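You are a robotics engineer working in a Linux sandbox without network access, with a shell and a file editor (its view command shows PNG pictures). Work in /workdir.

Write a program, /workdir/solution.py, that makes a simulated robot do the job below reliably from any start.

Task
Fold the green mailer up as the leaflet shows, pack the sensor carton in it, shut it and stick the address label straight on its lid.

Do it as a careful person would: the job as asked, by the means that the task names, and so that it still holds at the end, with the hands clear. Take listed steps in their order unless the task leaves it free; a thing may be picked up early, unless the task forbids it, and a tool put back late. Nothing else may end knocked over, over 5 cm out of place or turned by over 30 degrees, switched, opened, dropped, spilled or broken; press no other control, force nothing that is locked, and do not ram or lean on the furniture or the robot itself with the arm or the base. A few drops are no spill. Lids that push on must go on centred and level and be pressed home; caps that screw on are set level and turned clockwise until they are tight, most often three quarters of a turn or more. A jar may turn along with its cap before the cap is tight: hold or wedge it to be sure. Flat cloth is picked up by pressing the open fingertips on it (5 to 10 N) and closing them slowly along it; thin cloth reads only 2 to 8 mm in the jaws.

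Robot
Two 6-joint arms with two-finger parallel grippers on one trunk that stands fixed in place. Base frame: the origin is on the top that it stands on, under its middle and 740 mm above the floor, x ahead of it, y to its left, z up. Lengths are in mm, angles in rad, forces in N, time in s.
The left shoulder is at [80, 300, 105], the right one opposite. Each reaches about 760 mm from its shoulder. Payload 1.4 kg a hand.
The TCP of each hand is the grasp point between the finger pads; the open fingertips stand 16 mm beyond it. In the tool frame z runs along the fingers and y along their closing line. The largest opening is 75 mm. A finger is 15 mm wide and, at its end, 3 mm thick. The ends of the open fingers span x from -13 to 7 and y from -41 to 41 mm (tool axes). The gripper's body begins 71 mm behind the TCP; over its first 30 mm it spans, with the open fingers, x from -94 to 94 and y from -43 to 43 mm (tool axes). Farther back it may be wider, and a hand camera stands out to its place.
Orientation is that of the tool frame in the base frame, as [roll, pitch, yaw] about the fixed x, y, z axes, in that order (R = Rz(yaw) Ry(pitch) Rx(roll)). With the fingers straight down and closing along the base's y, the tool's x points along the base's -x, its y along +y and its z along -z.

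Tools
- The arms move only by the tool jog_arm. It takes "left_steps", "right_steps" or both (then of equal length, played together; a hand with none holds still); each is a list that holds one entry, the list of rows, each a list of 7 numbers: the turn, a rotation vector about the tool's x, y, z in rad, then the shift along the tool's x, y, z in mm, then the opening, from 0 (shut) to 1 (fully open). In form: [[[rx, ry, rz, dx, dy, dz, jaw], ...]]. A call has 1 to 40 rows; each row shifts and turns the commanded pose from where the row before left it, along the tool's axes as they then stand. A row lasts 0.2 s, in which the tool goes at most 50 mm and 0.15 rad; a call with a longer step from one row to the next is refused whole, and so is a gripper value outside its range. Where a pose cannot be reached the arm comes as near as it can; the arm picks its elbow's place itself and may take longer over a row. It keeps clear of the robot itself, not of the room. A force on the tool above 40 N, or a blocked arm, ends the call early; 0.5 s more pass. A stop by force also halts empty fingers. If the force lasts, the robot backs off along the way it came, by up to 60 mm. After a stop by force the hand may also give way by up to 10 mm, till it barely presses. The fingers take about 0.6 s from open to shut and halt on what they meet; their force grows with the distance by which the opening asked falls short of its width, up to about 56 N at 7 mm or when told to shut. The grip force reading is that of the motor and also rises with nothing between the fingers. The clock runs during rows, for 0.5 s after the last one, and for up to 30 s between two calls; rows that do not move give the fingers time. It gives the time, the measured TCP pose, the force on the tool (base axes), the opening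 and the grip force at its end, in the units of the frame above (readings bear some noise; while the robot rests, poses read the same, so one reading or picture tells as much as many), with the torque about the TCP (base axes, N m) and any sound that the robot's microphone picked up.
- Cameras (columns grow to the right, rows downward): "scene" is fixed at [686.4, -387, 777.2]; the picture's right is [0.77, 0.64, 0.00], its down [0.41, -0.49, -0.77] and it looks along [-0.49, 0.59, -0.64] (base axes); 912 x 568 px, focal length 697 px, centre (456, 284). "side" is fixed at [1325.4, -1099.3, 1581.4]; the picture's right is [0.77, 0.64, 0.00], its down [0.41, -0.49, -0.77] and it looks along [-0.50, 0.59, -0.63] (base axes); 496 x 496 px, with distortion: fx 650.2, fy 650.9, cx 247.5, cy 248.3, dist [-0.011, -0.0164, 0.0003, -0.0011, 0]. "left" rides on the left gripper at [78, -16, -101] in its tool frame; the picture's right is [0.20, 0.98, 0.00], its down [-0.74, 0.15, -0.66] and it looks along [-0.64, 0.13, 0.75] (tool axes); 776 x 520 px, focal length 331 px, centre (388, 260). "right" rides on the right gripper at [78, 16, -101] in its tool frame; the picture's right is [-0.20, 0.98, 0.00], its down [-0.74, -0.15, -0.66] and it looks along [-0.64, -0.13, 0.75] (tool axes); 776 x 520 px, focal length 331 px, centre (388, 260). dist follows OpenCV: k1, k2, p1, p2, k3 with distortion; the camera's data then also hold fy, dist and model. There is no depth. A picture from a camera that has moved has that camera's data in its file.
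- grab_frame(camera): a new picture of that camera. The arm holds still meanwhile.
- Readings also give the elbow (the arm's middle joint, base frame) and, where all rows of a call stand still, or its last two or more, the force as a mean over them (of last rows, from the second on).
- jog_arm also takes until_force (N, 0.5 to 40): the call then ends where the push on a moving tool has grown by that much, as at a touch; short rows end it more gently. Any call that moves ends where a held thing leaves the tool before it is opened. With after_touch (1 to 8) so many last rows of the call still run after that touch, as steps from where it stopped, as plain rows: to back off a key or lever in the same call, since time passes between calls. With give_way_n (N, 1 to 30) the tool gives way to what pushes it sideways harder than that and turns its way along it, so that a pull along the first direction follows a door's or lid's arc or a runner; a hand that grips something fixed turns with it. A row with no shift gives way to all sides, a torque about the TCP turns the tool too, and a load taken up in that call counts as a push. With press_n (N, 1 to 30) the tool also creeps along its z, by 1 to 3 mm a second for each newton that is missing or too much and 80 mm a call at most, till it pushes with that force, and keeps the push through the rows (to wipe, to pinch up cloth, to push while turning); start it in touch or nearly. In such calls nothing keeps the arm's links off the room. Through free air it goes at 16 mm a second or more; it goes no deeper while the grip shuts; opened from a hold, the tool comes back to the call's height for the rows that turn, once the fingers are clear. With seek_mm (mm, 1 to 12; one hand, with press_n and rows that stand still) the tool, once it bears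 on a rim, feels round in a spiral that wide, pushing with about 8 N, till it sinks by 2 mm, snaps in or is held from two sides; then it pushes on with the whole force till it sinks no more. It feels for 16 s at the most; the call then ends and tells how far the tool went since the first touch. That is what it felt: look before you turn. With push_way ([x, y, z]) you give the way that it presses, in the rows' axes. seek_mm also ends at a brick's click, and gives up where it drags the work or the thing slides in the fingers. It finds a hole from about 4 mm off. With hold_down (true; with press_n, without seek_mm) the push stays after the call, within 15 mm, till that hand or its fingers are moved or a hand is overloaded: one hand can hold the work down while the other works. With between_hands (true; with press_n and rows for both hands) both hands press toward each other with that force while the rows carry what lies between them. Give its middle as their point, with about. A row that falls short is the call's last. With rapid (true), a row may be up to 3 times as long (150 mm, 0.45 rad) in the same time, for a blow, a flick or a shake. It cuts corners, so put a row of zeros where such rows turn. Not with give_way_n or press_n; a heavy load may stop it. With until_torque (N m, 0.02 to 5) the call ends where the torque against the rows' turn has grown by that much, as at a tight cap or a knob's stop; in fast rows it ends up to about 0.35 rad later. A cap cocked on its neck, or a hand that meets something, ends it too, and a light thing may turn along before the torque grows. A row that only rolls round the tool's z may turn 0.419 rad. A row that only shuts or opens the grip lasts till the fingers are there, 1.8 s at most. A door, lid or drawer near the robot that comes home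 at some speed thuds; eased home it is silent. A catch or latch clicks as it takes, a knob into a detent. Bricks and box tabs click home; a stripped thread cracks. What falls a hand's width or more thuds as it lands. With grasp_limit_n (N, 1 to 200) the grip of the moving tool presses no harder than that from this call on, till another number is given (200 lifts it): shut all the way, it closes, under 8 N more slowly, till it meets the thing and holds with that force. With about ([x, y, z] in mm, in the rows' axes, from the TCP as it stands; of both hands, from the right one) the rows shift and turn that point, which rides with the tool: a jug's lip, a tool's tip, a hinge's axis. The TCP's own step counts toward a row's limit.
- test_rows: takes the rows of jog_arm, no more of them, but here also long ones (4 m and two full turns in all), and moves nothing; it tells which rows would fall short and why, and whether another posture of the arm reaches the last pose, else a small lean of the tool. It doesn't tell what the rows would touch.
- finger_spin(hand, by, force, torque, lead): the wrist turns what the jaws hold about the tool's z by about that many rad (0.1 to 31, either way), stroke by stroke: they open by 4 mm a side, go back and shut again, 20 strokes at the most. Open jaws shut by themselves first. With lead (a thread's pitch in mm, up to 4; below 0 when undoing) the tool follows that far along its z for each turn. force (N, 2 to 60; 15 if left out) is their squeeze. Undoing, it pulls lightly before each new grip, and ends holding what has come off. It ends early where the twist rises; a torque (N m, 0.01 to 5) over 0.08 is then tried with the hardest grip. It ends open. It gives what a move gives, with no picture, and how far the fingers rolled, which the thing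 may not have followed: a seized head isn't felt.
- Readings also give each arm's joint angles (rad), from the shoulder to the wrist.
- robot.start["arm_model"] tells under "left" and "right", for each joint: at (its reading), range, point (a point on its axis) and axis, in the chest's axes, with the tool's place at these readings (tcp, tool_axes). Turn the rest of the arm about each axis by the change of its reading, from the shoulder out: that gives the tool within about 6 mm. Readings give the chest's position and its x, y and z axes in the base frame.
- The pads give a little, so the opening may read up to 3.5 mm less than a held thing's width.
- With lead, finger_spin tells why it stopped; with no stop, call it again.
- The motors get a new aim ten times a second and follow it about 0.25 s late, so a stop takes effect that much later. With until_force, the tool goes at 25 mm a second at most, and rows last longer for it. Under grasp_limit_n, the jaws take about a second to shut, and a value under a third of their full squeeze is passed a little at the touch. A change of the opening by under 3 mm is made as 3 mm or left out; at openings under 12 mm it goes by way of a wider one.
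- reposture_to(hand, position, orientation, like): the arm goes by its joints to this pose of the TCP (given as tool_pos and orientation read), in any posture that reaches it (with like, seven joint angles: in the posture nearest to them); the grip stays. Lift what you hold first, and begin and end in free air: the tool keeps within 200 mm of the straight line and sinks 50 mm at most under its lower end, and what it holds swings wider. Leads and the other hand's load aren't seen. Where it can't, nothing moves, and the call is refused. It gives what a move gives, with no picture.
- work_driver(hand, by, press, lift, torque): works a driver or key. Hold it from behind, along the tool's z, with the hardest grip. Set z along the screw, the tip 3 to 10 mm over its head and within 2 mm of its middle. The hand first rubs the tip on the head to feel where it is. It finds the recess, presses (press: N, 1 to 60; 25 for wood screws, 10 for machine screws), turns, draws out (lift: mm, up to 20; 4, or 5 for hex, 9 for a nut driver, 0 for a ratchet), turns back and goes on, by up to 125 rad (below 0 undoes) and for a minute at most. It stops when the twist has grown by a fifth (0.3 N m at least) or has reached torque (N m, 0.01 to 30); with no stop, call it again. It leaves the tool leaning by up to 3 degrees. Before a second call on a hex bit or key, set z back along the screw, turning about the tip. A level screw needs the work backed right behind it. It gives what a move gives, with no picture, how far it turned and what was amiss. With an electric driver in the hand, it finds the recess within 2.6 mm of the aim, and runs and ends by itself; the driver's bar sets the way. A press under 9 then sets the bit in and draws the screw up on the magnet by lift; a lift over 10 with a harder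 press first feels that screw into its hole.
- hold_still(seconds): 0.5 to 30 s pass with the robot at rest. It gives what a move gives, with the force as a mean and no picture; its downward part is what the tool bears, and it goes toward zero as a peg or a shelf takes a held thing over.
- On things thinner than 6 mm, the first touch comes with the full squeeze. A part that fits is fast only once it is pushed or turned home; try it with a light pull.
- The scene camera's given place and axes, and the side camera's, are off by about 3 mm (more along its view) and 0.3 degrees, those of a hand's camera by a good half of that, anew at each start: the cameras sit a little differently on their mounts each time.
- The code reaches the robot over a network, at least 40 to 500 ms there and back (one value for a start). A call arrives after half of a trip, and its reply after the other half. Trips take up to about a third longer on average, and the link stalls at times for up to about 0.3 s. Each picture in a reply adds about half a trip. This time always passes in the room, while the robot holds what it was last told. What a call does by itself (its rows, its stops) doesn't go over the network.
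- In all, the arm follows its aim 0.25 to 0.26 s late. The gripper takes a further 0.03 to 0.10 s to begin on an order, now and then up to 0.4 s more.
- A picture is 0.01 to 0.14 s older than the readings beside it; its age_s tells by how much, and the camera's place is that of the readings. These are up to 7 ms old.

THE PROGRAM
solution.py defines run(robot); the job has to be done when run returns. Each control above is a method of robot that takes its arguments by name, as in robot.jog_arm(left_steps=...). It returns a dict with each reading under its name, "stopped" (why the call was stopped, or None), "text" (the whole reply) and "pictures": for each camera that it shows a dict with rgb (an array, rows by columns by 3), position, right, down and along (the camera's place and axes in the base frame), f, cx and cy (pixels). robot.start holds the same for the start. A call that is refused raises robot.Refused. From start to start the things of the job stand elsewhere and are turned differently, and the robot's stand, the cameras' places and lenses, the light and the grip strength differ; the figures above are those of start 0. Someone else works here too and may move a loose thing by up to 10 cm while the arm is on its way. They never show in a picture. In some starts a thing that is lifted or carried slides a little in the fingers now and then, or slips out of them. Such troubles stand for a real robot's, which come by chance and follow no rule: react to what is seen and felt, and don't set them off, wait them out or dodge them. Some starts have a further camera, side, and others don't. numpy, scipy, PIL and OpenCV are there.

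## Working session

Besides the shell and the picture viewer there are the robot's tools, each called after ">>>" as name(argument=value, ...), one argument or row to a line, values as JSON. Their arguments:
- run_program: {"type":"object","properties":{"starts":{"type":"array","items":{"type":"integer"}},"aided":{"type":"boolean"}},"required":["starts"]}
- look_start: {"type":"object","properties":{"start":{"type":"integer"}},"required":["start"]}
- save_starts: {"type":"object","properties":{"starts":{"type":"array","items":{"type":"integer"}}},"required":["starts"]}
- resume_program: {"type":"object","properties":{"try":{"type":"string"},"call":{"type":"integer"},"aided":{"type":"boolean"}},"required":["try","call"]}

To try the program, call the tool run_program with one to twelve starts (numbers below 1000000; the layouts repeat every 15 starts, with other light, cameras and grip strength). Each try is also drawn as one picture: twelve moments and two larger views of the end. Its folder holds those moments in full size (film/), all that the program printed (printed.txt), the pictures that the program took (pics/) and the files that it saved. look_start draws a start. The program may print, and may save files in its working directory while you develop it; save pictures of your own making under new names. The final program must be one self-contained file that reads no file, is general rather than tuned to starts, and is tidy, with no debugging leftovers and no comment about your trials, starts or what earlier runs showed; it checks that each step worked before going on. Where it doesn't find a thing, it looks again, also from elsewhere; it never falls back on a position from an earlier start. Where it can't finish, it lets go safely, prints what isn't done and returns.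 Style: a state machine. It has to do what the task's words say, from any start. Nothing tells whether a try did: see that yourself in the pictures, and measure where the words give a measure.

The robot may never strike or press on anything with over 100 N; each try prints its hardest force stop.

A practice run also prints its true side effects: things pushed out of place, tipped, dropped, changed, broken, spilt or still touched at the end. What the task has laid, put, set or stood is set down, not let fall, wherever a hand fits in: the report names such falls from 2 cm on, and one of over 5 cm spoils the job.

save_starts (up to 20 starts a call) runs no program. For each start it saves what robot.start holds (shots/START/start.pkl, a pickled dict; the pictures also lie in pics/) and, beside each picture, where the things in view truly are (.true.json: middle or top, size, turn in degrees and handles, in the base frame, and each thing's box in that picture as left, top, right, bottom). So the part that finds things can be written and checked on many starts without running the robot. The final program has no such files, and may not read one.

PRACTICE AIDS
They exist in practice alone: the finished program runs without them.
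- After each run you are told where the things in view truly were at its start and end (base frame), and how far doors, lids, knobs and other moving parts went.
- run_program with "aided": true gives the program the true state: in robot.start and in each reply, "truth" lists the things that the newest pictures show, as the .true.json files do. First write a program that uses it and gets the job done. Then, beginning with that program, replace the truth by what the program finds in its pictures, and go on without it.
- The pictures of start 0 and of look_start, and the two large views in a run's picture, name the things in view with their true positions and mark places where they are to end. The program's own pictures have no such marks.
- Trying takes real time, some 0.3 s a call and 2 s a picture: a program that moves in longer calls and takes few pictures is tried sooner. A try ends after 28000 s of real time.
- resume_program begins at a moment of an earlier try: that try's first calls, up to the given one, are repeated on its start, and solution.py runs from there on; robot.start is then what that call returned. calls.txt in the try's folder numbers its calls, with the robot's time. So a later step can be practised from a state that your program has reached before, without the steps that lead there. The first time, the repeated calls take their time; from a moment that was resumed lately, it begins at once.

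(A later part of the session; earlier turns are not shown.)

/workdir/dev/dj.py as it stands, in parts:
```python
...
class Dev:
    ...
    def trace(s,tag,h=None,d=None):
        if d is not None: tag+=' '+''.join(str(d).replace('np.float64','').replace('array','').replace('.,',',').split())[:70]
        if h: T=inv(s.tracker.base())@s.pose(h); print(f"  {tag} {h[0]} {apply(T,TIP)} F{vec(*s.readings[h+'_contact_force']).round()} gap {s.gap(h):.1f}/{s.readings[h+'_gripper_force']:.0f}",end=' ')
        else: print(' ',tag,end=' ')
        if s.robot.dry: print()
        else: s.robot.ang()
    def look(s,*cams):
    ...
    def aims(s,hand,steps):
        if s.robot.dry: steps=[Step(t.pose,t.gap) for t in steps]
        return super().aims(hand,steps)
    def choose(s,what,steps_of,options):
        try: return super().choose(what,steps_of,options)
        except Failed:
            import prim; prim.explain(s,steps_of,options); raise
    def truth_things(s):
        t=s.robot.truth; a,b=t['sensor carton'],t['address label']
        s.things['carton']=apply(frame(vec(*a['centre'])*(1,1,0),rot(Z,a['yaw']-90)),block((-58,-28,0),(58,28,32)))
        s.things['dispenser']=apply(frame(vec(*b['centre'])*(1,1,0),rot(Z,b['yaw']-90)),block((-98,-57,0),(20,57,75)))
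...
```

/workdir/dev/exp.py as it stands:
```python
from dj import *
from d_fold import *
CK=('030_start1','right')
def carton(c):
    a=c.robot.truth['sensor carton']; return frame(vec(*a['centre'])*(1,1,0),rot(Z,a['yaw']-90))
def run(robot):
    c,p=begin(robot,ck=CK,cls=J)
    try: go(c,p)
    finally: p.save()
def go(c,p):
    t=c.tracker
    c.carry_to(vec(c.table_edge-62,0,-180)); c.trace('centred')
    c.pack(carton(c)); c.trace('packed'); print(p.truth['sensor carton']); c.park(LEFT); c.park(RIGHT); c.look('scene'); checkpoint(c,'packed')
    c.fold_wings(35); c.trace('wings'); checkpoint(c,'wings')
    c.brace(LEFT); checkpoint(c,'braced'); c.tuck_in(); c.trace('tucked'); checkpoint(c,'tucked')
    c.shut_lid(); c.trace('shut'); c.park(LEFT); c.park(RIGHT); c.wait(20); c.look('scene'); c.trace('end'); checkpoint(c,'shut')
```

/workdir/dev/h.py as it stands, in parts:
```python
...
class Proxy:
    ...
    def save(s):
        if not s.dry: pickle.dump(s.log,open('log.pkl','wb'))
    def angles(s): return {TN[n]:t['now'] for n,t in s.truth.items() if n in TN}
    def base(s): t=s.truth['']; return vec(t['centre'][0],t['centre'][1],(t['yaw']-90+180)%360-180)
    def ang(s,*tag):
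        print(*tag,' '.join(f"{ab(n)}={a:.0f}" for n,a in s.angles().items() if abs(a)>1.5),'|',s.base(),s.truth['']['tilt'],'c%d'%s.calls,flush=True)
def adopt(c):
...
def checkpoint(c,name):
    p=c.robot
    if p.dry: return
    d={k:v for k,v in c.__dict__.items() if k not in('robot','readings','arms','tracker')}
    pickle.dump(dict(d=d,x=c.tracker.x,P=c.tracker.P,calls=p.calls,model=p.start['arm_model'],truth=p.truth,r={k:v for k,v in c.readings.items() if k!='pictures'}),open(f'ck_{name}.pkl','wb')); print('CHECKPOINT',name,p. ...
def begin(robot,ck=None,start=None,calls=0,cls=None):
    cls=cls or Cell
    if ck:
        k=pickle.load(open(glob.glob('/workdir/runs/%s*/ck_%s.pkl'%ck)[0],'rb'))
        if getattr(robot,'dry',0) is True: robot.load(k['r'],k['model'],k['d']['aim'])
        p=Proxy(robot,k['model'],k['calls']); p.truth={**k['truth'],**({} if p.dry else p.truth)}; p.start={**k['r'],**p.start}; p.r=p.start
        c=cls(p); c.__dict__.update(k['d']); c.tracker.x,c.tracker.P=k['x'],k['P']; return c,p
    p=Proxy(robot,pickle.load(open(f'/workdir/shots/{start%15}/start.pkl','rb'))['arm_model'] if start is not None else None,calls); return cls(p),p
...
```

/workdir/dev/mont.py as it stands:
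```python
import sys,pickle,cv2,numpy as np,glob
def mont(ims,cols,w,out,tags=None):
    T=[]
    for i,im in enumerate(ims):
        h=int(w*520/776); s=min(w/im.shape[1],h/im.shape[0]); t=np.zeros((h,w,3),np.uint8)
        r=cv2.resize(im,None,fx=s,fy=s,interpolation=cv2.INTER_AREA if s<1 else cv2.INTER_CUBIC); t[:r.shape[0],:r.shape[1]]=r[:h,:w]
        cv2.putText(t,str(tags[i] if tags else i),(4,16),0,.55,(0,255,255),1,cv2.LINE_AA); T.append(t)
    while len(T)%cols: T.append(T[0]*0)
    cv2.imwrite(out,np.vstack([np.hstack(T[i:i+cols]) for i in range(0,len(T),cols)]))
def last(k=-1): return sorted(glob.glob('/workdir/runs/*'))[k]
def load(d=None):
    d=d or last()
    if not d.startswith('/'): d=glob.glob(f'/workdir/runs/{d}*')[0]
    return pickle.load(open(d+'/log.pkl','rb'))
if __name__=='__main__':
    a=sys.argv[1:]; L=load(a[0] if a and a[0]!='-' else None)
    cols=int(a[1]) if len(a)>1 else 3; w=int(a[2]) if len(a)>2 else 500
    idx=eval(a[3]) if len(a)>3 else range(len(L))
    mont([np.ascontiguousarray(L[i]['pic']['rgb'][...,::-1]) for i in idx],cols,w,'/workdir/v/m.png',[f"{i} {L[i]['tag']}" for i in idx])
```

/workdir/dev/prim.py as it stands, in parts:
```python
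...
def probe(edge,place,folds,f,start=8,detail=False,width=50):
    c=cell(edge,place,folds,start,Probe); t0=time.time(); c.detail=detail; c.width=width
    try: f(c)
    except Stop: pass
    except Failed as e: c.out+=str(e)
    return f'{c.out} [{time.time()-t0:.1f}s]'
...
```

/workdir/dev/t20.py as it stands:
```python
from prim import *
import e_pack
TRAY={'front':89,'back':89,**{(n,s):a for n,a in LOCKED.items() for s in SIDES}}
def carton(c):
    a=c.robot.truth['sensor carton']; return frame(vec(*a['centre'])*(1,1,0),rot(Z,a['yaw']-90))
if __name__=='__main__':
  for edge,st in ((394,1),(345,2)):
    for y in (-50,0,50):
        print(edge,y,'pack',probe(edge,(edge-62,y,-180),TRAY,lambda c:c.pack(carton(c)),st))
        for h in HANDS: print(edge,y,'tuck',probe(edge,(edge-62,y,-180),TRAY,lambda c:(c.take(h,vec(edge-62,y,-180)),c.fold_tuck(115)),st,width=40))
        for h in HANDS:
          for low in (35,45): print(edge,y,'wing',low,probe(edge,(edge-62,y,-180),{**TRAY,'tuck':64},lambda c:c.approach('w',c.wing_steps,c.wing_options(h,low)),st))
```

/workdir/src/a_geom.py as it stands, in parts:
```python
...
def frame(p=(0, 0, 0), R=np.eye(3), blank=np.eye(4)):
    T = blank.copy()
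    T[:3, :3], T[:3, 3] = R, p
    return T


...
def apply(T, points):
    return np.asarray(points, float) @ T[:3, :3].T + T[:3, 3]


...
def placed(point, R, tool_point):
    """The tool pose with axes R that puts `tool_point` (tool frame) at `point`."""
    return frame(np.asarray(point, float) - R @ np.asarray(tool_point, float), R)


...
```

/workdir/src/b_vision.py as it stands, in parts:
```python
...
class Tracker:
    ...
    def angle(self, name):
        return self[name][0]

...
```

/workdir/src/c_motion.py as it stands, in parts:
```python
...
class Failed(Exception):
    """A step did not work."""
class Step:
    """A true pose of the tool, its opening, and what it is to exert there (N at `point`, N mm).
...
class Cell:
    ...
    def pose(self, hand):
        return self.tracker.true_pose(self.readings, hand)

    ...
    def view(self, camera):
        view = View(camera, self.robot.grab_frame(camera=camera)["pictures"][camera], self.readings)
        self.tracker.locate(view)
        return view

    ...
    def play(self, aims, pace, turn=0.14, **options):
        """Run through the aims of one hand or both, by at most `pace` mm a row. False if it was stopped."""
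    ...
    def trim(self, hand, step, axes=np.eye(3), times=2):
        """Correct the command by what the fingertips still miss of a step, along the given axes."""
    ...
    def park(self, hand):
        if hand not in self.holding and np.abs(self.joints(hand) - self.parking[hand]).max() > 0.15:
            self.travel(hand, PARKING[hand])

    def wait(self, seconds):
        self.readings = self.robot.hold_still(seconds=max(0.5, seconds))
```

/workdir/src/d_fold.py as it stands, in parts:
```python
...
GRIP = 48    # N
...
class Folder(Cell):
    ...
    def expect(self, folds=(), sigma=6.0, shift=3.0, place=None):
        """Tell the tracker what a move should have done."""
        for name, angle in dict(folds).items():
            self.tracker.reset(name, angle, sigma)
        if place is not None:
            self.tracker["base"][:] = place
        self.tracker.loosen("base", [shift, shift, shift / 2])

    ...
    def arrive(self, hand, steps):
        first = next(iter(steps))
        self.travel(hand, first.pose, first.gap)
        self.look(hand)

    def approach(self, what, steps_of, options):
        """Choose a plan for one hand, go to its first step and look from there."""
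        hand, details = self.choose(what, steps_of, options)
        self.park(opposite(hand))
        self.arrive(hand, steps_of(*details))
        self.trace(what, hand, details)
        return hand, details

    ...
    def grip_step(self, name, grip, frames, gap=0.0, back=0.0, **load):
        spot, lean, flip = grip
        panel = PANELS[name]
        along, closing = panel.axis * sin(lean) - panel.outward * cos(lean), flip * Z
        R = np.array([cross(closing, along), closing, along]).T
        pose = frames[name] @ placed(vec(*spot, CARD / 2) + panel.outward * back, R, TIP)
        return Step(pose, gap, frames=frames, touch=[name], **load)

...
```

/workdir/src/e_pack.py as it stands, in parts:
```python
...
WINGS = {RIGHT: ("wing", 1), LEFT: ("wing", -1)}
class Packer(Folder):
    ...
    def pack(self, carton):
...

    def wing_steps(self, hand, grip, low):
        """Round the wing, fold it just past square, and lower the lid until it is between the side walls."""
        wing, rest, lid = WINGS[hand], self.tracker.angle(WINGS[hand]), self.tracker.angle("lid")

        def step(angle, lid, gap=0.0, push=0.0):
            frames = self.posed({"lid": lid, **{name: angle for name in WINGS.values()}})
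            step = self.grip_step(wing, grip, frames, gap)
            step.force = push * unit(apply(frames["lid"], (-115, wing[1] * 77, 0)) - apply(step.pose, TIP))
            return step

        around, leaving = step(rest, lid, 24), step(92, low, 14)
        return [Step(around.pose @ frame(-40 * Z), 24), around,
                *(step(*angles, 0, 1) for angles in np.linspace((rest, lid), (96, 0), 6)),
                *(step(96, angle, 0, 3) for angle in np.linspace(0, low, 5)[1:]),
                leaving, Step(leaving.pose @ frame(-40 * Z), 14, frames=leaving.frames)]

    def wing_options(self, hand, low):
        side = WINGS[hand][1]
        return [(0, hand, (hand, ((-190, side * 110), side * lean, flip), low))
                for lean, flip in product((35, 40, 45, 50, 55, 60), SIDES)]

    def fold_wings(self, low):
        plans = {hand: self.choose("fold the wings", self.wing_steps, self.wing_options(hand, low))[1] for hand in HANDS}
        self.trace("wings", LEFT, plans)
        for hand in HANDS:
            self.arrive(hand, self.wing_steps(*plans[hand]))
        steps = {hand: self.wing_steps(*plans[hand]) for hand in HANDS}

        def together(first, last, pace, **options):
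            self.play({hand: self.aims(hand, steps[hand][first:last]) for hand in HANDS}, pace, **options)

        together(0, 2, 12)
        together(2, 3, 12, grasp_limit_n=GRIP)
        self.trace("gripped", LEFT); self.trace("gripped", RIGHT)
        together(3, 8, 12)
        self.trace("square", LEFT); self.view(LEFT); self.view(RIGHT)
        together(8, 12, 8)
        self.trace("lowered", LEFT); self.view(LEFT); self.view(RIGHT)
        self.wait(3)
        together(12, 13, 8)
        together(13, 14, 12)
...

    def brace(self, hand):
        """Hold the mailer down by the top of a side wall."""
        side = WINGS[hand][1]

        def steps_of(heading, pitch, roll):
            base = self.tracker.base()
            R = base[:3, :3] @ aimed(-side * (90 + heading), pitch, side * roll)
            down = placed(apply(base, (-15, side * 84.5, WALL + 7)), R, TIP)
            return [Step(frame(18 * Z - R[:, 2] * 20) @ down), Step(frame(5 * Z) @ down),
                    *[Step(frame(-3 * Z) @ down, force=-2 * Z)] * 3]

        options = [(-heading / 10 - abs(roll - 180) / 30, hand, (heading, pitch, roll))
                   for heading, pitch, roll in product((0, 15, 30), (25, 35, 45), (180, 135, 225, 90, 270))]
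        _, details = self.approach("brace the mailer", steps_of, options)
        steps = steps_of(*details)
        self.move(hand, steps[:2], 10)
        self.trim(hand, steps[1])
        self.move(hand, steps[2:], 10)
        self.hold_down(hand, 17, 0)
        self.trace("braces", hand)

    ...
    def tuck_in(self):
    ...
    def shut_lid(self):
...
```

View /workdir/v/m.png

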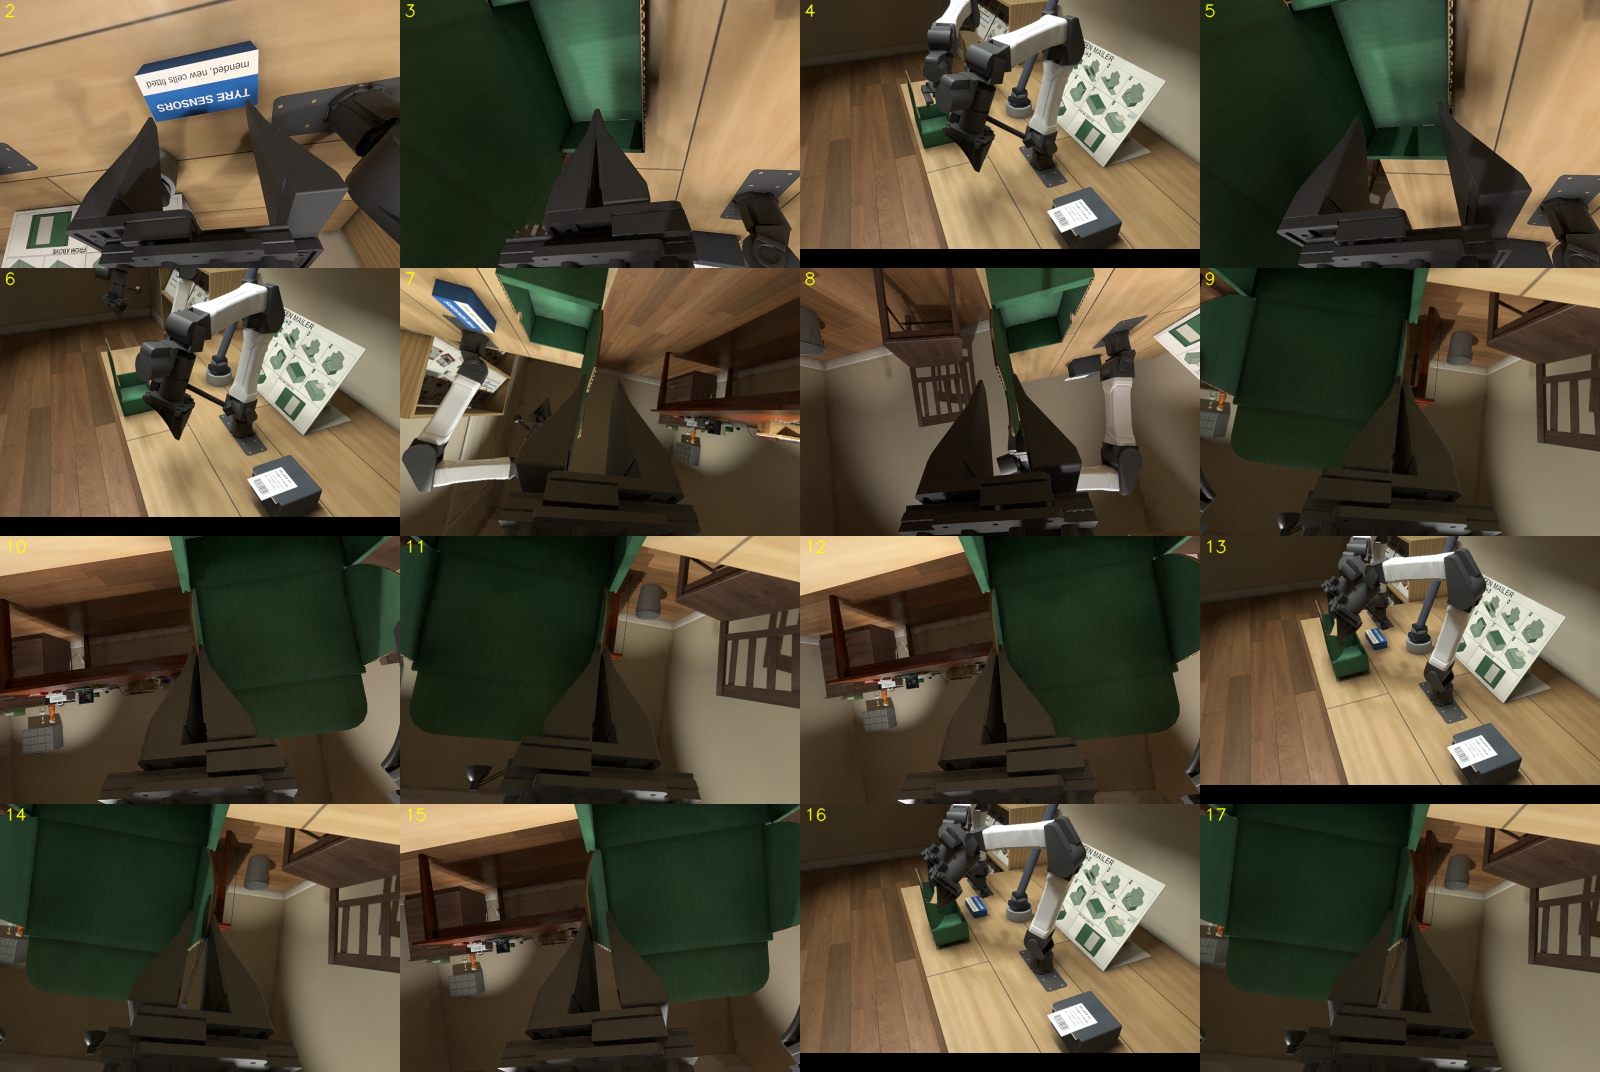

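```bash
cd /workdir; python3 - <<'E'
s=open('src/e_pack.py').read()
a=s.index("    def wing_steps("); b=s.index("    def brace(")
s=s[:a]+'''    def wing_steps(self, hand, grip, low):
        """Bend the wing in the grip, push it past square with the outer fingertip, and lower the lid."""
        wing, rest, lid = WINGS[hand], self.tracker.angle(WINGS[hand]), self.tracker.angle("lid")

        def posed(angle, lid):
            return self.posed({"lid": lid, **{name: angle for name in WINGS.values()}})

        def gripping(angle, gap=0.0):
            return self.grip_step(wing, grip, posed(angle, lid), gap)

        def pushing(angle, lid, push, draw=0.0, off=0.0):
            frames, outer = posed(angle, lid), TIP - grip[2] * 10 * Y
            R = self.grip_step(wing, grip, posed(72, lid)).pose[:3, :3]
            force = push * frames[wing][:3, 2] + draw * frames["base"][:3, :3] @ vec(0.3, 0, -1)
            return Step(placed(apply(frames[wing], (*grip[0], -off)), R, outer), 20, force, outer,
                        frames=frames, touch=[wing])

        around, leaving = gripping(rest, 24), pushing(90, low, 0, 0, 5)
        return [Step(around.pose @ frame(-40 * Z), 24), around, *map(gripping, np.linspace(rest, 74, 5)),
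                pushing(80, lid, 3), pushing(97, 0, 4),
                *(pushing(96, angle, 4, 1) for angle in np.linspace(0, low, 4)[1:]),
                leaving, Step(leaving.pose @ frame(-40 * Z), 20, frames=leaving.frames)]

    def wing_options(self, hand, low):
        side = WINGS[hand][1]
        return [(0, hand, (hand, ((-188, side * 110), side * lean, flip), low))
                for lean, flip in product((35, 40, 45, 50, 55, 60), SIDES)]

    def fold_wings(self, low):
        plans = {hand: self.choose("fold the wings", self.wing_steps, self.wing_options(hand, low))[1] for hand in HANDS}
        self.trace("wings", LEFT, plans)
        for hand in HANDS:
            self.arrive(hand, self.wing_steps(*plans[hand]))
        steps = {hand: self.wing_steps(*plans[hand]) for hand in HANDS}

        def together(first, last, pace, **options):
            if not self.play({hand: self.aims(hand, steps[hand][first:last]) for hand in HANDS}, pace, **options):
                raise Failed("the hands were stopped at the wings")
            self.trace("step %d" % last, LEFT); self.trace("", RIGHT)

        together(0, 2, 12)
        together(2, 3, 12, grasp_limit_n=GRIP)
        together(3, 7, 12)
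        together(7, 9, 8)
        for hand in HANDS:
            self.trim(hand, steps[hand][8])
        self.trace("square", LEFT); self.trace("", RIGHT); self.view(LEFT); self.view(RIGHT)
        together(9, 12, 6)
        self.view(LEFT); self.view(RIGHT)
        self.wait(3)
        together(12, 13, 8)
        together(13, 14, 12)
        self.expect({"lid": low, **{name: 88 for name in WINGS.values()}}, 5, 4)
        self.look("scene", *HANDS)

'''+s[b:]
open('src/e_pack.py','w').write(s)
E
cd dev; sed -i "s/rot(Z,a\['yaw'\]-90)/rot(Z,a['yaw'])/" dj.py exp.py t20.py; cat > t21.py <<'E'
from t20 import *
for edge,st in ((394,1),(345,2)):
  y=0
  print(edge,y,'pack',probe(edge,(edge-62,y,-180),TRAY,lambda c:c.pack(carton(c)),st,0))
  for low in (35,42): print(edge,y,'wing',low,probe(edge,(edge-62,0,-180),{**TRAY},lambda c:c.approach('w',c.wing_steps,c.wing_options(LEFT,low)),st,True))
E
python3 t21.py 2>&1 | cut -c1-220
python3 - <<'E'
s=open('/workdir/dev/h.py').read()
s=s.replace("for n,a in s.angles().items() if abs(a)>1.5)","for n,a in s.angles().items() if abs(a)>1.5 and not s.done(n))")
s=s.replace("    def ang(s,*tag):","    def done(s,n):\n        A=s.angles(); ok=lambda k:A.get(('outer',k),0)>88 and A.get(('top',k),0)>76 and A.get(('inner',k),0)>96\n        return (ok(1) and ok(-1)) if n in('front','back') else not isinstance(n,str) and n[0]!='wing' and ok(n[1])\n    def ang(s,*tag):")
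open('/workdir/dev/h.py','w').write(s)
s=open('/workdir/dev/exp.py').read()
s=s.replace("    t=c.tracker\n","    t=c.tracker; c.truth_things()\n")
open('/workdir/dev/exp.py','w').write(s)
E
python3 dry.py 030 2>&1 | head -24 | cut -c1-200
```

```text
394 0 pack 2 r (0,-1,-90,6,4) [0.6s]
     l ('left',((-188,-110),-50,-1),35) 9:j3 . . . . . 10:rootB/TU . 11:rootA/TU 11:rootA/TU 11:rootA/TU 6:j2 5:j2 5:j2
     l ('left',((-188,-110),-55,-1),35) 7:j3 . 12:rootA/TU 11:rootB/TU 9:rootB/TU 7:rootB/TU 2:rootB/TU 7:rootB/TU 4:rootA/TU 4:rootA/TU 4:rootA/TU 4:rootA/TU 7:rootB/TU 11:j2
     l ('left',((-188,-110),-45,-1),35) 11:j3 . . . . . . . . . . 1:j2 -1:j2 -2:j2
     l ('left',((-188,-110),-60,-1),35) 4:j3 11:rootA/TU 4:rootA/TU 3:rootB/TU 2:rootB/TU -1:rootB/TU -5:rootB/TU -1:rootB/TU -4:rootA/TU -3:rootA/TU -3:rootA/TU -3:rootA/TU -0:rootB/TU .
394 0 wing 35 5 l ('left',((-188,-110),-50,-1),35) [1.1s]
     l ('left',((-188,-110),-55,-1),42) 7:j3 . 12:rootA/TU 11:rootB/TU 9:rootB/TU 7:rootB/TU 2:rootB/TU 7:rootB/TU 4:rootA/TU 4:rootA/TU 4:rootA/TU 4:j2 2:j2 3:j2
     l ('left',((-188,-110),-50,-1),42) 9:j3 . . . . . 10:rootB/TU . 11:rootA/TU 11:rootA/TU 11:rootA/TU -1:j2 -3:j2 -4:j2
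     l ('left',((-188,-110),-60,-1),42) 4:j3 11:rootA/TU 4:rootA/TU 3:rootB/TU 2:rootB/TU -1:rootB/TU -5:rootB/TU -1:rootB/TU -4:rootA/TU -3:rootA/TU -3:rootA/TU -3:rootA/TU -0:rootB/TU 9:j2
     l ('left',((-188,-110),-45,-1),42) 11:j3 . . . . . . . . . 9:j2 -7:cam/table -7:j2 -10:j2
394 0 wing 42 2 l ('left',((-188,-110),-55,-1),42) [1.1s]
345 0 pack 1 l (0,1,-90,6,4) [0.7s]
     l ('left',((-188,-110),-50,-1),35) . . . . . . 10:rootB/TU . 11:rootA/TU 11:rootA/TU 11:rootA/TU 6:j2 4:j2 9:j2
     l ('left',((-188,-110),-55,-1),35) 11:j3 . 12:rootA/TU 11:rootB/TU 9:rootB/TU 7:rootB/TU 2:rootB/TU 7:rootB/TU 4:rootA/TU 4:rootA/TU 4:rootA/TU 4:rootA/TU 7:rootB/TU .
     l ('left',((-188,-110),-45,-1),35) . . . . . . . . . . . 0:j2 -1:j2 2:j2
     l ('left',((-188,-110),-60,-1),35) 8:j3 11:rootA/TU 4:rootA/TU 3:rootB/TU 2:rootB/TU -1:rootB/TU -5:rootB/TU -1:rootB/TU -4:rootA/TU -3:rootA/TU -3:rootA/TU -3:rootA/TU -0:rootB/TU .
345 0 wing 35 4 l ('left',((-188,-110),-50,-1),35) [1.2s]
     l ('left',((-188,-110),-55,-1),42) 11:j3 . 12:rootA/TU 11:rootB/TU 9:rootB/TU 7:rootB/TU 2:rootB/TU 7:rootB/TU 4:rootA/TU 4:rootA/TU 4:rootA/TU 4:rootA/TU 3:j2 8:j2
     l ('left',((-188,-110),-50,-1),42) . . . . . . 10:rootB/TU . 11:rootA/TU 11:rootA/TU 11:rootA/TU -2:j2 -3:j2 1:j2
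     l ('left',((-188,-110),-60,-1),42) 8:j3 11:rootA/TU 4:rootA/TU 3:rootB/TU 2:rootB/TU -1:rootB/TU -5:rootB/TU -1:rootB/TU -4:rootA/TU -3:rootA/TU -3:rootA/TU -3:rootA/TU -0:rootB/TU .
     l ('left',((-188,-110),-45,-1),42) . . . . . . . . . . 8:j2 -7:j2 -9:j2 -7:j2
345 0 wing 42 2 l ('left',((-188,-110),-55,-1),42) [1.1s]
  centred 
  pack the carton (0,-1,-90,10,0) r [196.  116.1  74. ] F[1. 0. 0.] gap 75.0/26 
  gripped r [196.  116.1  19. ] F[1. 0. 0.] gap 2.4/26 
  over r [16.1  0.1 99.4] F[1. 0. 0.] gap 2.4/26 
  down r [ 3.3  0.1 26.6] F[1. 0. 0.] gap 2.4/26 
  packed 
{'name': 'sensor carton', 'centre': [136.0, -116.0, 16.0], 'size': [115.0, 56.0, 32.0], 'yaw': 91.0, 'tilt': 0, 'foot_top_z': [0.0, 32.0]}
  wings {'left':('left',((-188,-110),-50,-1),35),'right':('right',((-188,110), l [  35.3 -407.8  145.3] F[-1.  1. 17.] gap 2.4/59 
  step 2 l [ -58.6 -109.9  133. ] F[-1.  1. 17.] gap 24.0/59 
   r [-59.2 110.1 133. ] F[1. 0. 0.] gap 24.0/26 
  step 3 l [ -58.6 -109.9  133. ] F[-1.  1. 17.] gap 2.4/59 
   r [-59.2 110.1 133. ] F[1. 0. 0.] gap 2.4/26 
  step 7 l [-28.2 -86.  133.7] F[-1.  1. 17.] gap 2.4/59 
   r [-28.2  86.2 133.6] F[1. 0. 0.] gap 2.4/26 
  step 9 l [-24.4 -64.9 134. ] F[-1.  1. 17.] gap 20.0/59 
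   r [-24.4  65.  134. ] F[1. 0. 0.] gap 20.0/26 
  square l [-24.4 -64.9 134. ] F[-1.  1. 17.] gap 20.0/59 
   r [-24.4  65.  134. ] F[1. 0. 0.] gap 20.0/26 
  step 12 l [ 12.  -65.5 101.2] F[-1.  1. 17.] gap 20.0/59 
   r [ 11.9  65.6 101.1] F[1. 0. 0.] gap 20.0/26 
  step 13 l [ 12.1 -74.  101.1] F[-1.  1. 17.] gap 20.0/59 
   r [ 11.9  74.  101.1] F[1. 0. 0.] gap 20.0/26 
  step 14 l [ 49.3 -81.9 113.3] F[-1.  1. 17.] gap 20.0/59 
   r [ 49.2  82.  113.3] F[1. 0. 0.] gap 20.0/26 
```

>>> resume_program(
  try="030_start1",
  call=277,
  aided=true,
)

```text
start 1: the program ran to its end; ended at 908 s after 97 calls; force stops 0; side effects: none; picture: runs/032_start1/film.png
truly, at the start (base frame, mm): green mailer middle [199.0, 242.0, 2.0], turned 103.0 degrees; sensor carton middle [136.0, -116.0, 16.0], turned 91.0 degrees; green mailer inside top [195.0, 241.0, 3.0], turned 103.0 degrees; address label middle [124.0, 554.0, 75.0], turned 91.0 degrees; green mailer front wall middle [282.0, 262.0, 2.0], turned to 0.0 degrees (shut 90.0, open 0.0); green mailer right front ear middle [256.0, 368.0, 2.0], turned to -0.0 degrees (shut 90.0, open 0.0); green mailer left front ear middle [307.0, 154.0, 2.0], turned to -0.0 degrees (shut 90.0, open 0.0); green mailer right outer wall middle [172.0, 356.0, 2.0], turned to -0.0 degrees (shut 90.0, open 0.0); green mailer left outer wall middle [226.0, 127.0, 2.0], turned to -0.0 degrees (shut 90.0, open 0.0); green mailer right wall top middle [164.0, 388.0, 2.0], turned to 0.0 degrees (shut 90.0, open 0.0); green mailer left wall top middle [234.0, 96.0, 2.0], turned to 0.0 degrees (shut 90.0, open 0.0); green mailer right inner wall middle [157.0, 418.0, 2.0], turned to 0.0 degrees (shut 90.0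, open 0.0); green mailer left inner wall middle [241.0, 65.0, 2.0], turned to 0.0 degrees (shut 90.0, open 0.0); green mailer back wall middle [116.0, 222.0, 2.0], turned to -0.0 degrees (shut 90.0, open 0.0); green mailer right back ear middle [92.0, 329.0, 2.0], turned to 0.0 degrees (shut 90.0, open 0.0); green mailer left back ear middle [143.0, 115.0, 2.0], turned to 0.0 degrees (shut 90.0, open 0.0)
truly, at the end (base frame, mm): green mailer middle [213.0, 51.0, 2.0], turned -85.0 degrees; sensor carton middle [205.0, 53.0, 19.0], turned 96.0 degrees; address label middle [124.0, 554.0, 75.0], turned 91.0 degrees; label feeder middle [88.0, 554.0, 38.0], turned 91.0 degrees; green mailer left lid wing middle [212.0, 130.0, 94.0], turned to 85.7 degrees (shut 90.0, open 0.0); green mailer left wall top middle [205.0, 136.0, 60.0], turned to 82.4 degrees (shut 90.0, open 0.0); green mailer left outer wall middle [205.0, 140.0, 31.0], turned to 89.6 degrees (shut 90.0, open 0.0); green mailer left inner wall middle [206.0, 132.0, 32.0], turned to 96.8 degrees (shut 90.0, open 0.0); green mailer lid middle [237.0, 54.0, 105.0], turned to 33.0 degrees (shut 90.0, open 0.0); green mailer right lid wing middle [241.0, -44.0, 103.0], turned to 14.1 degrees (shut 90.0, open 0.0); green mailer back wall middle [269.0, 56.0, 31.0], turned to 91.3 degrees (shut 90.0, open 0.0); green mailer tuck flap middle [184.0, 49.0, 163.0], turned to 26.4 degrees (shut 90.0, open 0.0); green mailer right wall top middle [220.0, -33.0, 59.0], turned to 94.8 degrees (shut 90.0, open 0.0); green mailer right outer wall middle [221.0, -37.0, 31.0], turned to 89.5 degrees (shut 90.0, open 0.0); green mailer front wall middle [156.0, 46.0, 30.0], turned to 89.5 degrees (shut 90.0, open 0.0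)
truly, parts that move: green mailer front wall turns from 90 (shut) to 0 (open) degrees: 0 at the start, 0 to 89.5 on the way, 89.5 at the end; green mailer right front ear turns from 90 (shut) to 0 (open) degrees: -0 at the start, -0 to 89.5 on the way, 89.5 at the end; green mailer left front ear turns from 90 (shut) to 0 (open) degrees: -0 at the start, -0 to 89.5 on the way, 89.5 at the end; green mailer right outer wall turns from 90 (shut) to 0 (open) degrees: -0 at the start, -0 to 89.6 on the way, 89.5 at the end; green mailer left outer wall turns from 90 (shut) to 0 (open) degrees: -0 at the start, -0 to 90.4 on the way, 89.6 at the end; green mailer right wall top turns from 90 (shut) to 0 (open) degrees: 0 at the start, 0 to 96.5 on the way, 94.8 at the end; green mailer left wall top turns from 90 (shut) to 0 (open) degrees: 0 at the start, 0 to 82.5 on the way, 82.4 at the end; green mailer right inner wall turns from 90 (shut) to 0 (open) degrees: 0 at the start, 0 to 99.3 on the way, 84.4 at the end
 175.] 0 c333
  tuck 2 r [-66.    0.  200.3] F[1. 1. 0.] gap 0.0/35 LI=3 | [318.  43. 175.] 0 c334
  tuck 3 r [-28.8   0.  194.5] F[1. 1. 2.] gap 0.0/34 LI=13 TU=6 | [318.  43. 175.] 0 c335
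  tuck 4 r [ -9.4   0.4 187.5] F[3. 3. 2.] gap 0.0/33 FR=89 fe+=90 o+=90 t+=83 i+=96 BA=91 be+=90 LI=18 TU=12 | [318.  43. 175.] 0 c336
  tuck 5 r [  1.2   1.5 182.2] F[4. 0. 4.] gap 0.0/34 FR=89 fe+=90 o+=90 t+=87 i+=92 BA=91 be+=90 LI=21 TU=16 | [318.  43. 175.] 0 c337
  tuck 6 r [  7.1   2.4 176.8] F[3. 0. 6.] gap 0.0/34 FR=89 fe+=90 o+=90 t+=89 i+=92 BA=91 be+=90 LI=23 TU=25 | [318.  43. 175.] 0 c340
  tuck 7 r [  7.5   2.4 172.6] F[ 2.  1. 10.] gap 0.0/34 FR=89 fe+=90 o+=90 t+=90 i+=92 BA=91 be+=90 LI=24 TU=34 | [318.  43. 175.] 0 c341
  tuck 8 r [  7.8   2.9 168.7] F[ 0. -1. 11.] gap 0.0/34 FR=89 fe+=90 o+=90 t+=92 i+=92 BA=91 be+=90 LI=25 TU=40 | [318.  43. 175.] 0 c342
  tuck 9 r [  3.5   3.1 160.4] F[ 4. -2. 15.] gap 0.0/34 FR=90 fe+=90 o+=90 t+=96 i+=92 BA=91 be+=90 LI=28 TU=48 | [318.  43. 175.] 0 c345
  tuck 10 r [  1.7   4.2 160. ] F[-1. -0. 16.] gap 0.0/34 FR=90 fe+=90 o+=90 t+=96 i+=84 BA=91 be+=90 LI=28 TU=47 | [318.  43. 175.] 0 c348
  tuck 11 r [  3.3   3.3 159.7] F[-1. -2. 17.] gap 0.0/34 FR=90 fe+=90 o+=90 t+=96 i+=84 BA=91 be+=90 LI=28 TU=48 | [318.  43. 175.] 0 c349
  tuck 12 r [  2.9   3.3 159.2] F[-3. -3. 18.] gap 0.0/34 FR=90 fe+=90 o+=90 t+=96 i+=84 BA=91 be+=90 LI=28 TU=49 | [318.  43. 175.] 0 c350
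   look 27 sr [ 0 23] err [4.2 0.5 2.2] t+-16 t--4 i++16 i-+3 BA-2 LI+41 TU+56 [w+=59] [w-=68]
   ADOPT
  tucked FR=90 fe+=90 o+=90 t+=96 i+=83 BA=91 be+=90 LI=29 TU=41 | [314.  43. 173.] 14 c357
CHECKPOINT tucked 357
   look 31 l [ 0 41] err [-2.  0.  0.] LI-2 TU+15 [w+=59] [w-=68]
   ADOPT
  shut the lid (0,70,135) l [-37.8   3.5 151.1] F[ 0. -0.  0.] gap 0.0/34 FR=90 fe+=90 o+=90 t+=95 i+=84 BA=91 be+=90 LI=31 TU=26 | [316.  43. 173.] 0 c363
  down l [31.5 -4.2 62.3] F[1. 1. 6.] gap 0.0/34 FR=90 fe+=90 o+=90 t+=95 i+=84 BA=91 be+=90 LI=44 TU=26 | [ 220.   47. -176.] 0 c364
  pressed l [31.  -6.8 52.3] F[ 1.  1. 11.] gap 0.0/34 FR=90 fe+=90 o+=90 t+=95 i+=84 BA=91 be+=90 LI=48 TU=26 | [ 218.   47. -176.] 0 c365
   look 33 sl [ 0 34] err [102.6  -7.3 -11.6] LI+56 TU+64 [w+=59] [w-=68]
   ADOPT
  shut FR=90 fe+=90 o+=90 t+=95 i+=84 BA=91 be+=90 LI=33 TU=26 | [ 213.   51. -175.] 0 c371
   look 37 s [0 1] err [-0.1 -0.2 -0.2] [w+=59] [w-=68]
  end FR=90 fe+=90 o+=90 t+=95 i+=84 BA=91 be+=90 LI=33 TU=26 | [ 213.   51. -175.] 0 c374
CHECKPOINT shut 374
```

```bash
cd /workdir; head -42 runs/032_start1/printed.txt | cut -c1-230; cd dev; python3 mont.py 032 4 400 "[3,5,9,10,11,12,13,14,15,17,18,37]"
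```

```text
   look 0 sl [50 90] err [-0.8  1.  -0.5] [w-=3]
  centred  | [ 331.    4. -179.] 0 c281
   look 2 r [31 33] err [-0.8  1.  -0.4] [w-=2]
  pack the carton (0,-1,-90,10,0) r [196.5 118.8  76. ] F[-0. -0.  1.] gap 74.7/0  | [ 331.    4. -179.] 0 c284
  gripped r [196.6 119.2  19.4] F[ 1.  1. -0.] gap 55.2/17  | [ 331.    4. -179.] 0 c288
  over r [20.3  0.1 97.1] F[-0. -1. -1.] gap 54.9/17  | [ 331.    4. -179.] 0 c289
  down r [ 6.9 -2.  27.1] F[-1. -0. -1.] gap 54.9/17  | [ 331.    4. -179.] 0 c291
   look 4 sr [ 0 25] err [ 2.2 -0.  -0.4] [w-=2]
  packed  | [ 328.    5. -179.] 0 c294
{'name': 'sensor carton', 'centre': [323.0, 9.0, 19.0], 'size': [115.0, 56.0, 32.0], 'yaw': 91.0, 'tilt': 0, 'foot_top_z': [3.0, 35.0]}
   look 6 s [ 0 39] err [ 2.2 -0.  -0.4] [w-=2]
CHECKPOINT packed 296
  wings {'left':('left',((-188,-110),-50,-1),35),'right':('right',((-188,110), l [  24.6 -402.4  144.4] F[ 0. -1.  0.] gap 0.0/46  | [ 328.    5. -179.] 0 c296
   look 7 l [49 53] err [-2.4 -2.  -0.1] [w-=2]
   look 8 r [73 78] err [-1.6 -0.6 -0. ] [w-=2]
  step 2 l [ -58.6 -109.5  131.2] F[1. 0. 0.] gap 23.9/0  | [ 328.    5. -179.] 0 c301
   r [-57.4 109.9 134.7] F[0. 1. 0.] gap 23.9/0  | [ 328.    5. -179.] 0 c301
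  step 3 l [ -58.5 -109.4  131.2] F[-1.  1.  2.] gap 1.9/59  | [ 327.    6. -180.] 0 c302
   r [-57.5 109.6 133.9] F[ 1. -0.  1.] gap 1.9/59  | [ 327.    6. -180.] 0 c302
  step 7 l [-29.3 -88.2 132.2] F[ 0.  2. -0.] gap 1.9/59  | [327.   6. 179.] 0 c303
   r [-25.9  87.7 134.9] F[ 1. -1.  0.] gap 1.9/59  | [327.   6. 179.] 0 c303
  step 9 l [-24.7 -58.3 133.6] F[ 0.  3. -0.] gap 20.1/1  | [ 325.    7. -180.] 0 c304
   r [-23.4  60.4 134.6] F[ 1. -1. -0.] gap 20.1/1  | [ 325.    7. -180.] 0 c304
  square l [-24.5 -62.2 135.8] F[-0.  0.  0.] gap 20.1/1  | [325.  10. 179.] 0 c308
   r [-22.7  61.7 135. ] F[ 1. -1.  0.] gap 20.1/1  | [325.  10. 179.] 0 c308
  step 12 l [ 16.2 -44.5 104.9] F[ 0. -0.  1.] gap 20.1/0  | [318.  44. 175.] 0 c311
   r [ 19.5  46.6 104.5] F[0. 0. 0.] gap 20.1/0  | [318.  44. 175.] 0 c311
  step 13 l [ 11.6 -70.4 100.8] F[ 0. -0.  1.] gap 20.1/0  | [318.  44. 175.] 0 c315
   r [ 15.1  72.1 101.1] F[-0. -2. -1.] gap 20.1/0  | [318.  44. 175.] 0 c315
  step 14 l [ 47.7 -83.6 108.5] F[ 0.  0. -1.] gap 20.1/0  | [318.  44. 175.] 0 c316
   r [ 50.   83.2 112.3] F[-0.  1. -0.] gap 20.1/0  | [318.  44. 175.] 0 c316
   look 13 slr [  0 258] err [  8.4 -39.6   6. ] LI+34 [w+=88] [w-=88]
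   ADOPT
  wings  | [318.  44. 175.] 0 c322
CHECKPOINT wings 322
   look 19 l [89 93] err [ 0.3 -0.4  0.3] [w+=59] [w-=68]
  brace the mailer (0,25,225) l [ -17.  -107.1   88.2] F[-1. -0. -0.] gap 0.0/34  | [318.  44. 175.] 0 c325
  braces l [-16.5 -86.8  61.5] F[ 1.  1. 19.] gap 0.0/34  | [318.  44. 175.] 0 c329
CHECKPOINT braced 329
   look 20 r [46 47] err [ 0.2 -0.5  0.2] [w+=59] [w-=68]
  tuck the flap in (([70,58,135.]),([25,40,135.])) r [-83.6  15.4 214.6] F[-2. -2. -2.] gap 0.0/34  | [318.  44. 175.] 0 c331
  tuck 0 r [-82.6  14.5 215.1] F[1. 1. 1.] gap 0.0/34  | [318.  43. 175.] 0 c332
```

View /workdir/v/m.png

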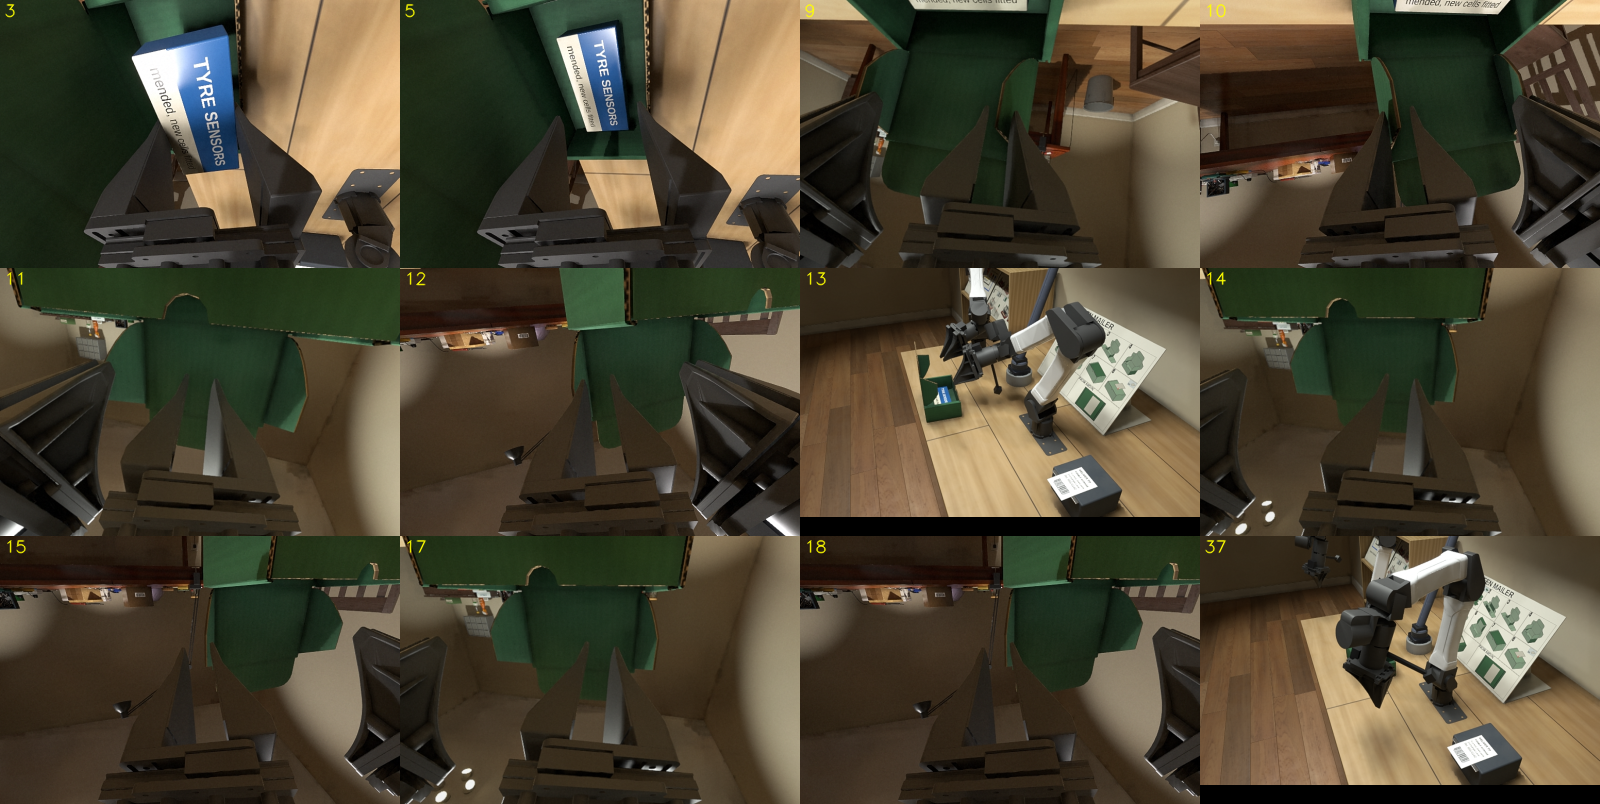

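```bash
cd /workdir; python3 - <<'E'
s=open('src/e_pack.py').read()
a=s.index("        def pushing("); b=s.index("    def wing_options(")
s=s[:a]+'''        def wedging(angle, lid, push, gap=12.5, off=0.0):
            frames, outer = posed(angle, lid), TIP - grip[2] * gap / 2 * Y
            R = self.grip_step(wing, grip, posed(72, lid)).pose[:3, :3]
            force = push * (frames[wing][:3, 2] + frames["lid"][:3, :3] @ vec(0.3, 0, 0.1 * (lid > 3)))
            return Step(placed(apply(frames[wing], (*grip[0], -off)), R, outer), gap, force, outer,
                        frames=frames, touch=[wing])

        around, leaving = gripping(rest, 24), wedging(89, low, 0, 20, 4)
        return [Step(around.pose @ frame(-40 * Z), 24), around, *map(gripping, np.linspace(rest, 74, 5)),
                wedging(80, lid, 3), wedging(94, 0, 6), *(wedging(94, angle, 6) for angle in np.linspace(0, low, 4)[1:]),
                wedging(90, low, 0), leaving, Step(leaving.pose @ frame(-40 * Z), 20, frames=leaving.frames)]

'''+s[b:]
s=s.replace('''        for hand in HANDS:
            self.trim(hand, steps[hand][8])
        self.trace("square", LEFT); self.trace("", RIGHT); self.view(LEFT); self.view(RIGHT)
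''','''        self.view(LEFT); self.view(RIGHT)
''').replace("together(12, 13, 8)\n        together(13, 14, 12)","together(12, 14, 8)\n        together(14, 15, 12)")
open('src/e_pack.py','w').write(s)
E
cd dev; cat > exp.py <<'E'
from dj import *
from d_fold import *
CK=('032_start1','packed')
def run(robot):
    c,p=begin(robot,ck=CK,cls=J)
    try: go(c,p)
    finally: p.save()
def go(c,p):
    t=c.tracker
    c.fold_wings(35); c.trace('wings'); checkpoint(c,'wings')
    if t.angle('lid')<22: return
    c.brace(LEFT); checkpoint(c,'braced'); c.tuck_in(); c.trace('tucked'); checkpoint(c,'tucked')
    if t.angle('tuck')<85 or t.angle('lid')<60: return
    c.shut_lid(); c.trace('shut'); c.park(LEFT); c.park(RIGHT); c.wait(20); c.look('scene'); c.trace('end'); checkpoint(c,'shut')
E
python3 dry.py 032 2>&1 | head -18 | cut -c1-200
```

```text
  wings {'left':('left',((-188,-110),-50,-1),35),'right':('right',((-188,110), l [  24.6 -402.4  144.4] F[ 0. -1.  0.] gap 0.0/46 
  step 2 l [ -58.1 -109.9  133. ] F[ 0. -1.  0.] gap 24.0/46 
   r [-58.9 110.1 133. ] F[-0.  1.  1.] gap 24.0/10 
  step 3 l [ -58.1 -109.9  133. ] F[ 0. -1.  0.] gap 2.4/46 
   r [-58.9 110.1 133. ] F[-0.  1.  1.] gap 2.4/10 
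  step 7 l [-27.8 -86.  133.6] F[ 0. -1.  0.] gap 2.4/46 
   r [-27.8  86.2 133.5] F[-0.  1.  1.] gap 2.4/10 
  step 9 l [-25.1 -70.2 133.9] F[ 0. -1.  0.] gap 12.5/46 
   r [-25.1  70.3 133.8] F[-0.  1.  1.] gap 12.5/10 
  step 12 l [ 11.4 -70.2 101.6] F[ 0. -1.  0.] gap 12.5/46 
   r [ 11.3  70.3 101.6] F[-0.  1.  1.] gap 12.5/10 
  step 14 l [ 12.2 -73.5 101. ] F[ 0. -1.  0.] gap 20.0/46 
   r [ 12.1  73.6 101. ] F[-0.  1.  1.] gap 20.0/10 
  step 15 l [ 49.5 -81.5 113.1] F[ 0. -1.  0.] gap 20.0/46 
   r [ 49.4  81.5 113.1] F[-0.  1.  1.] gap 20.0/10 
  wings 
  brace the mailer (0,25,225) l [ -15.  -102.6   91.4] F[ 0. -1.  0.] gap 2.4/46 
  braces l [  -3.7 -116.8   -3.8] F[ 0. -1.  0.] gap 2.4/46 
```

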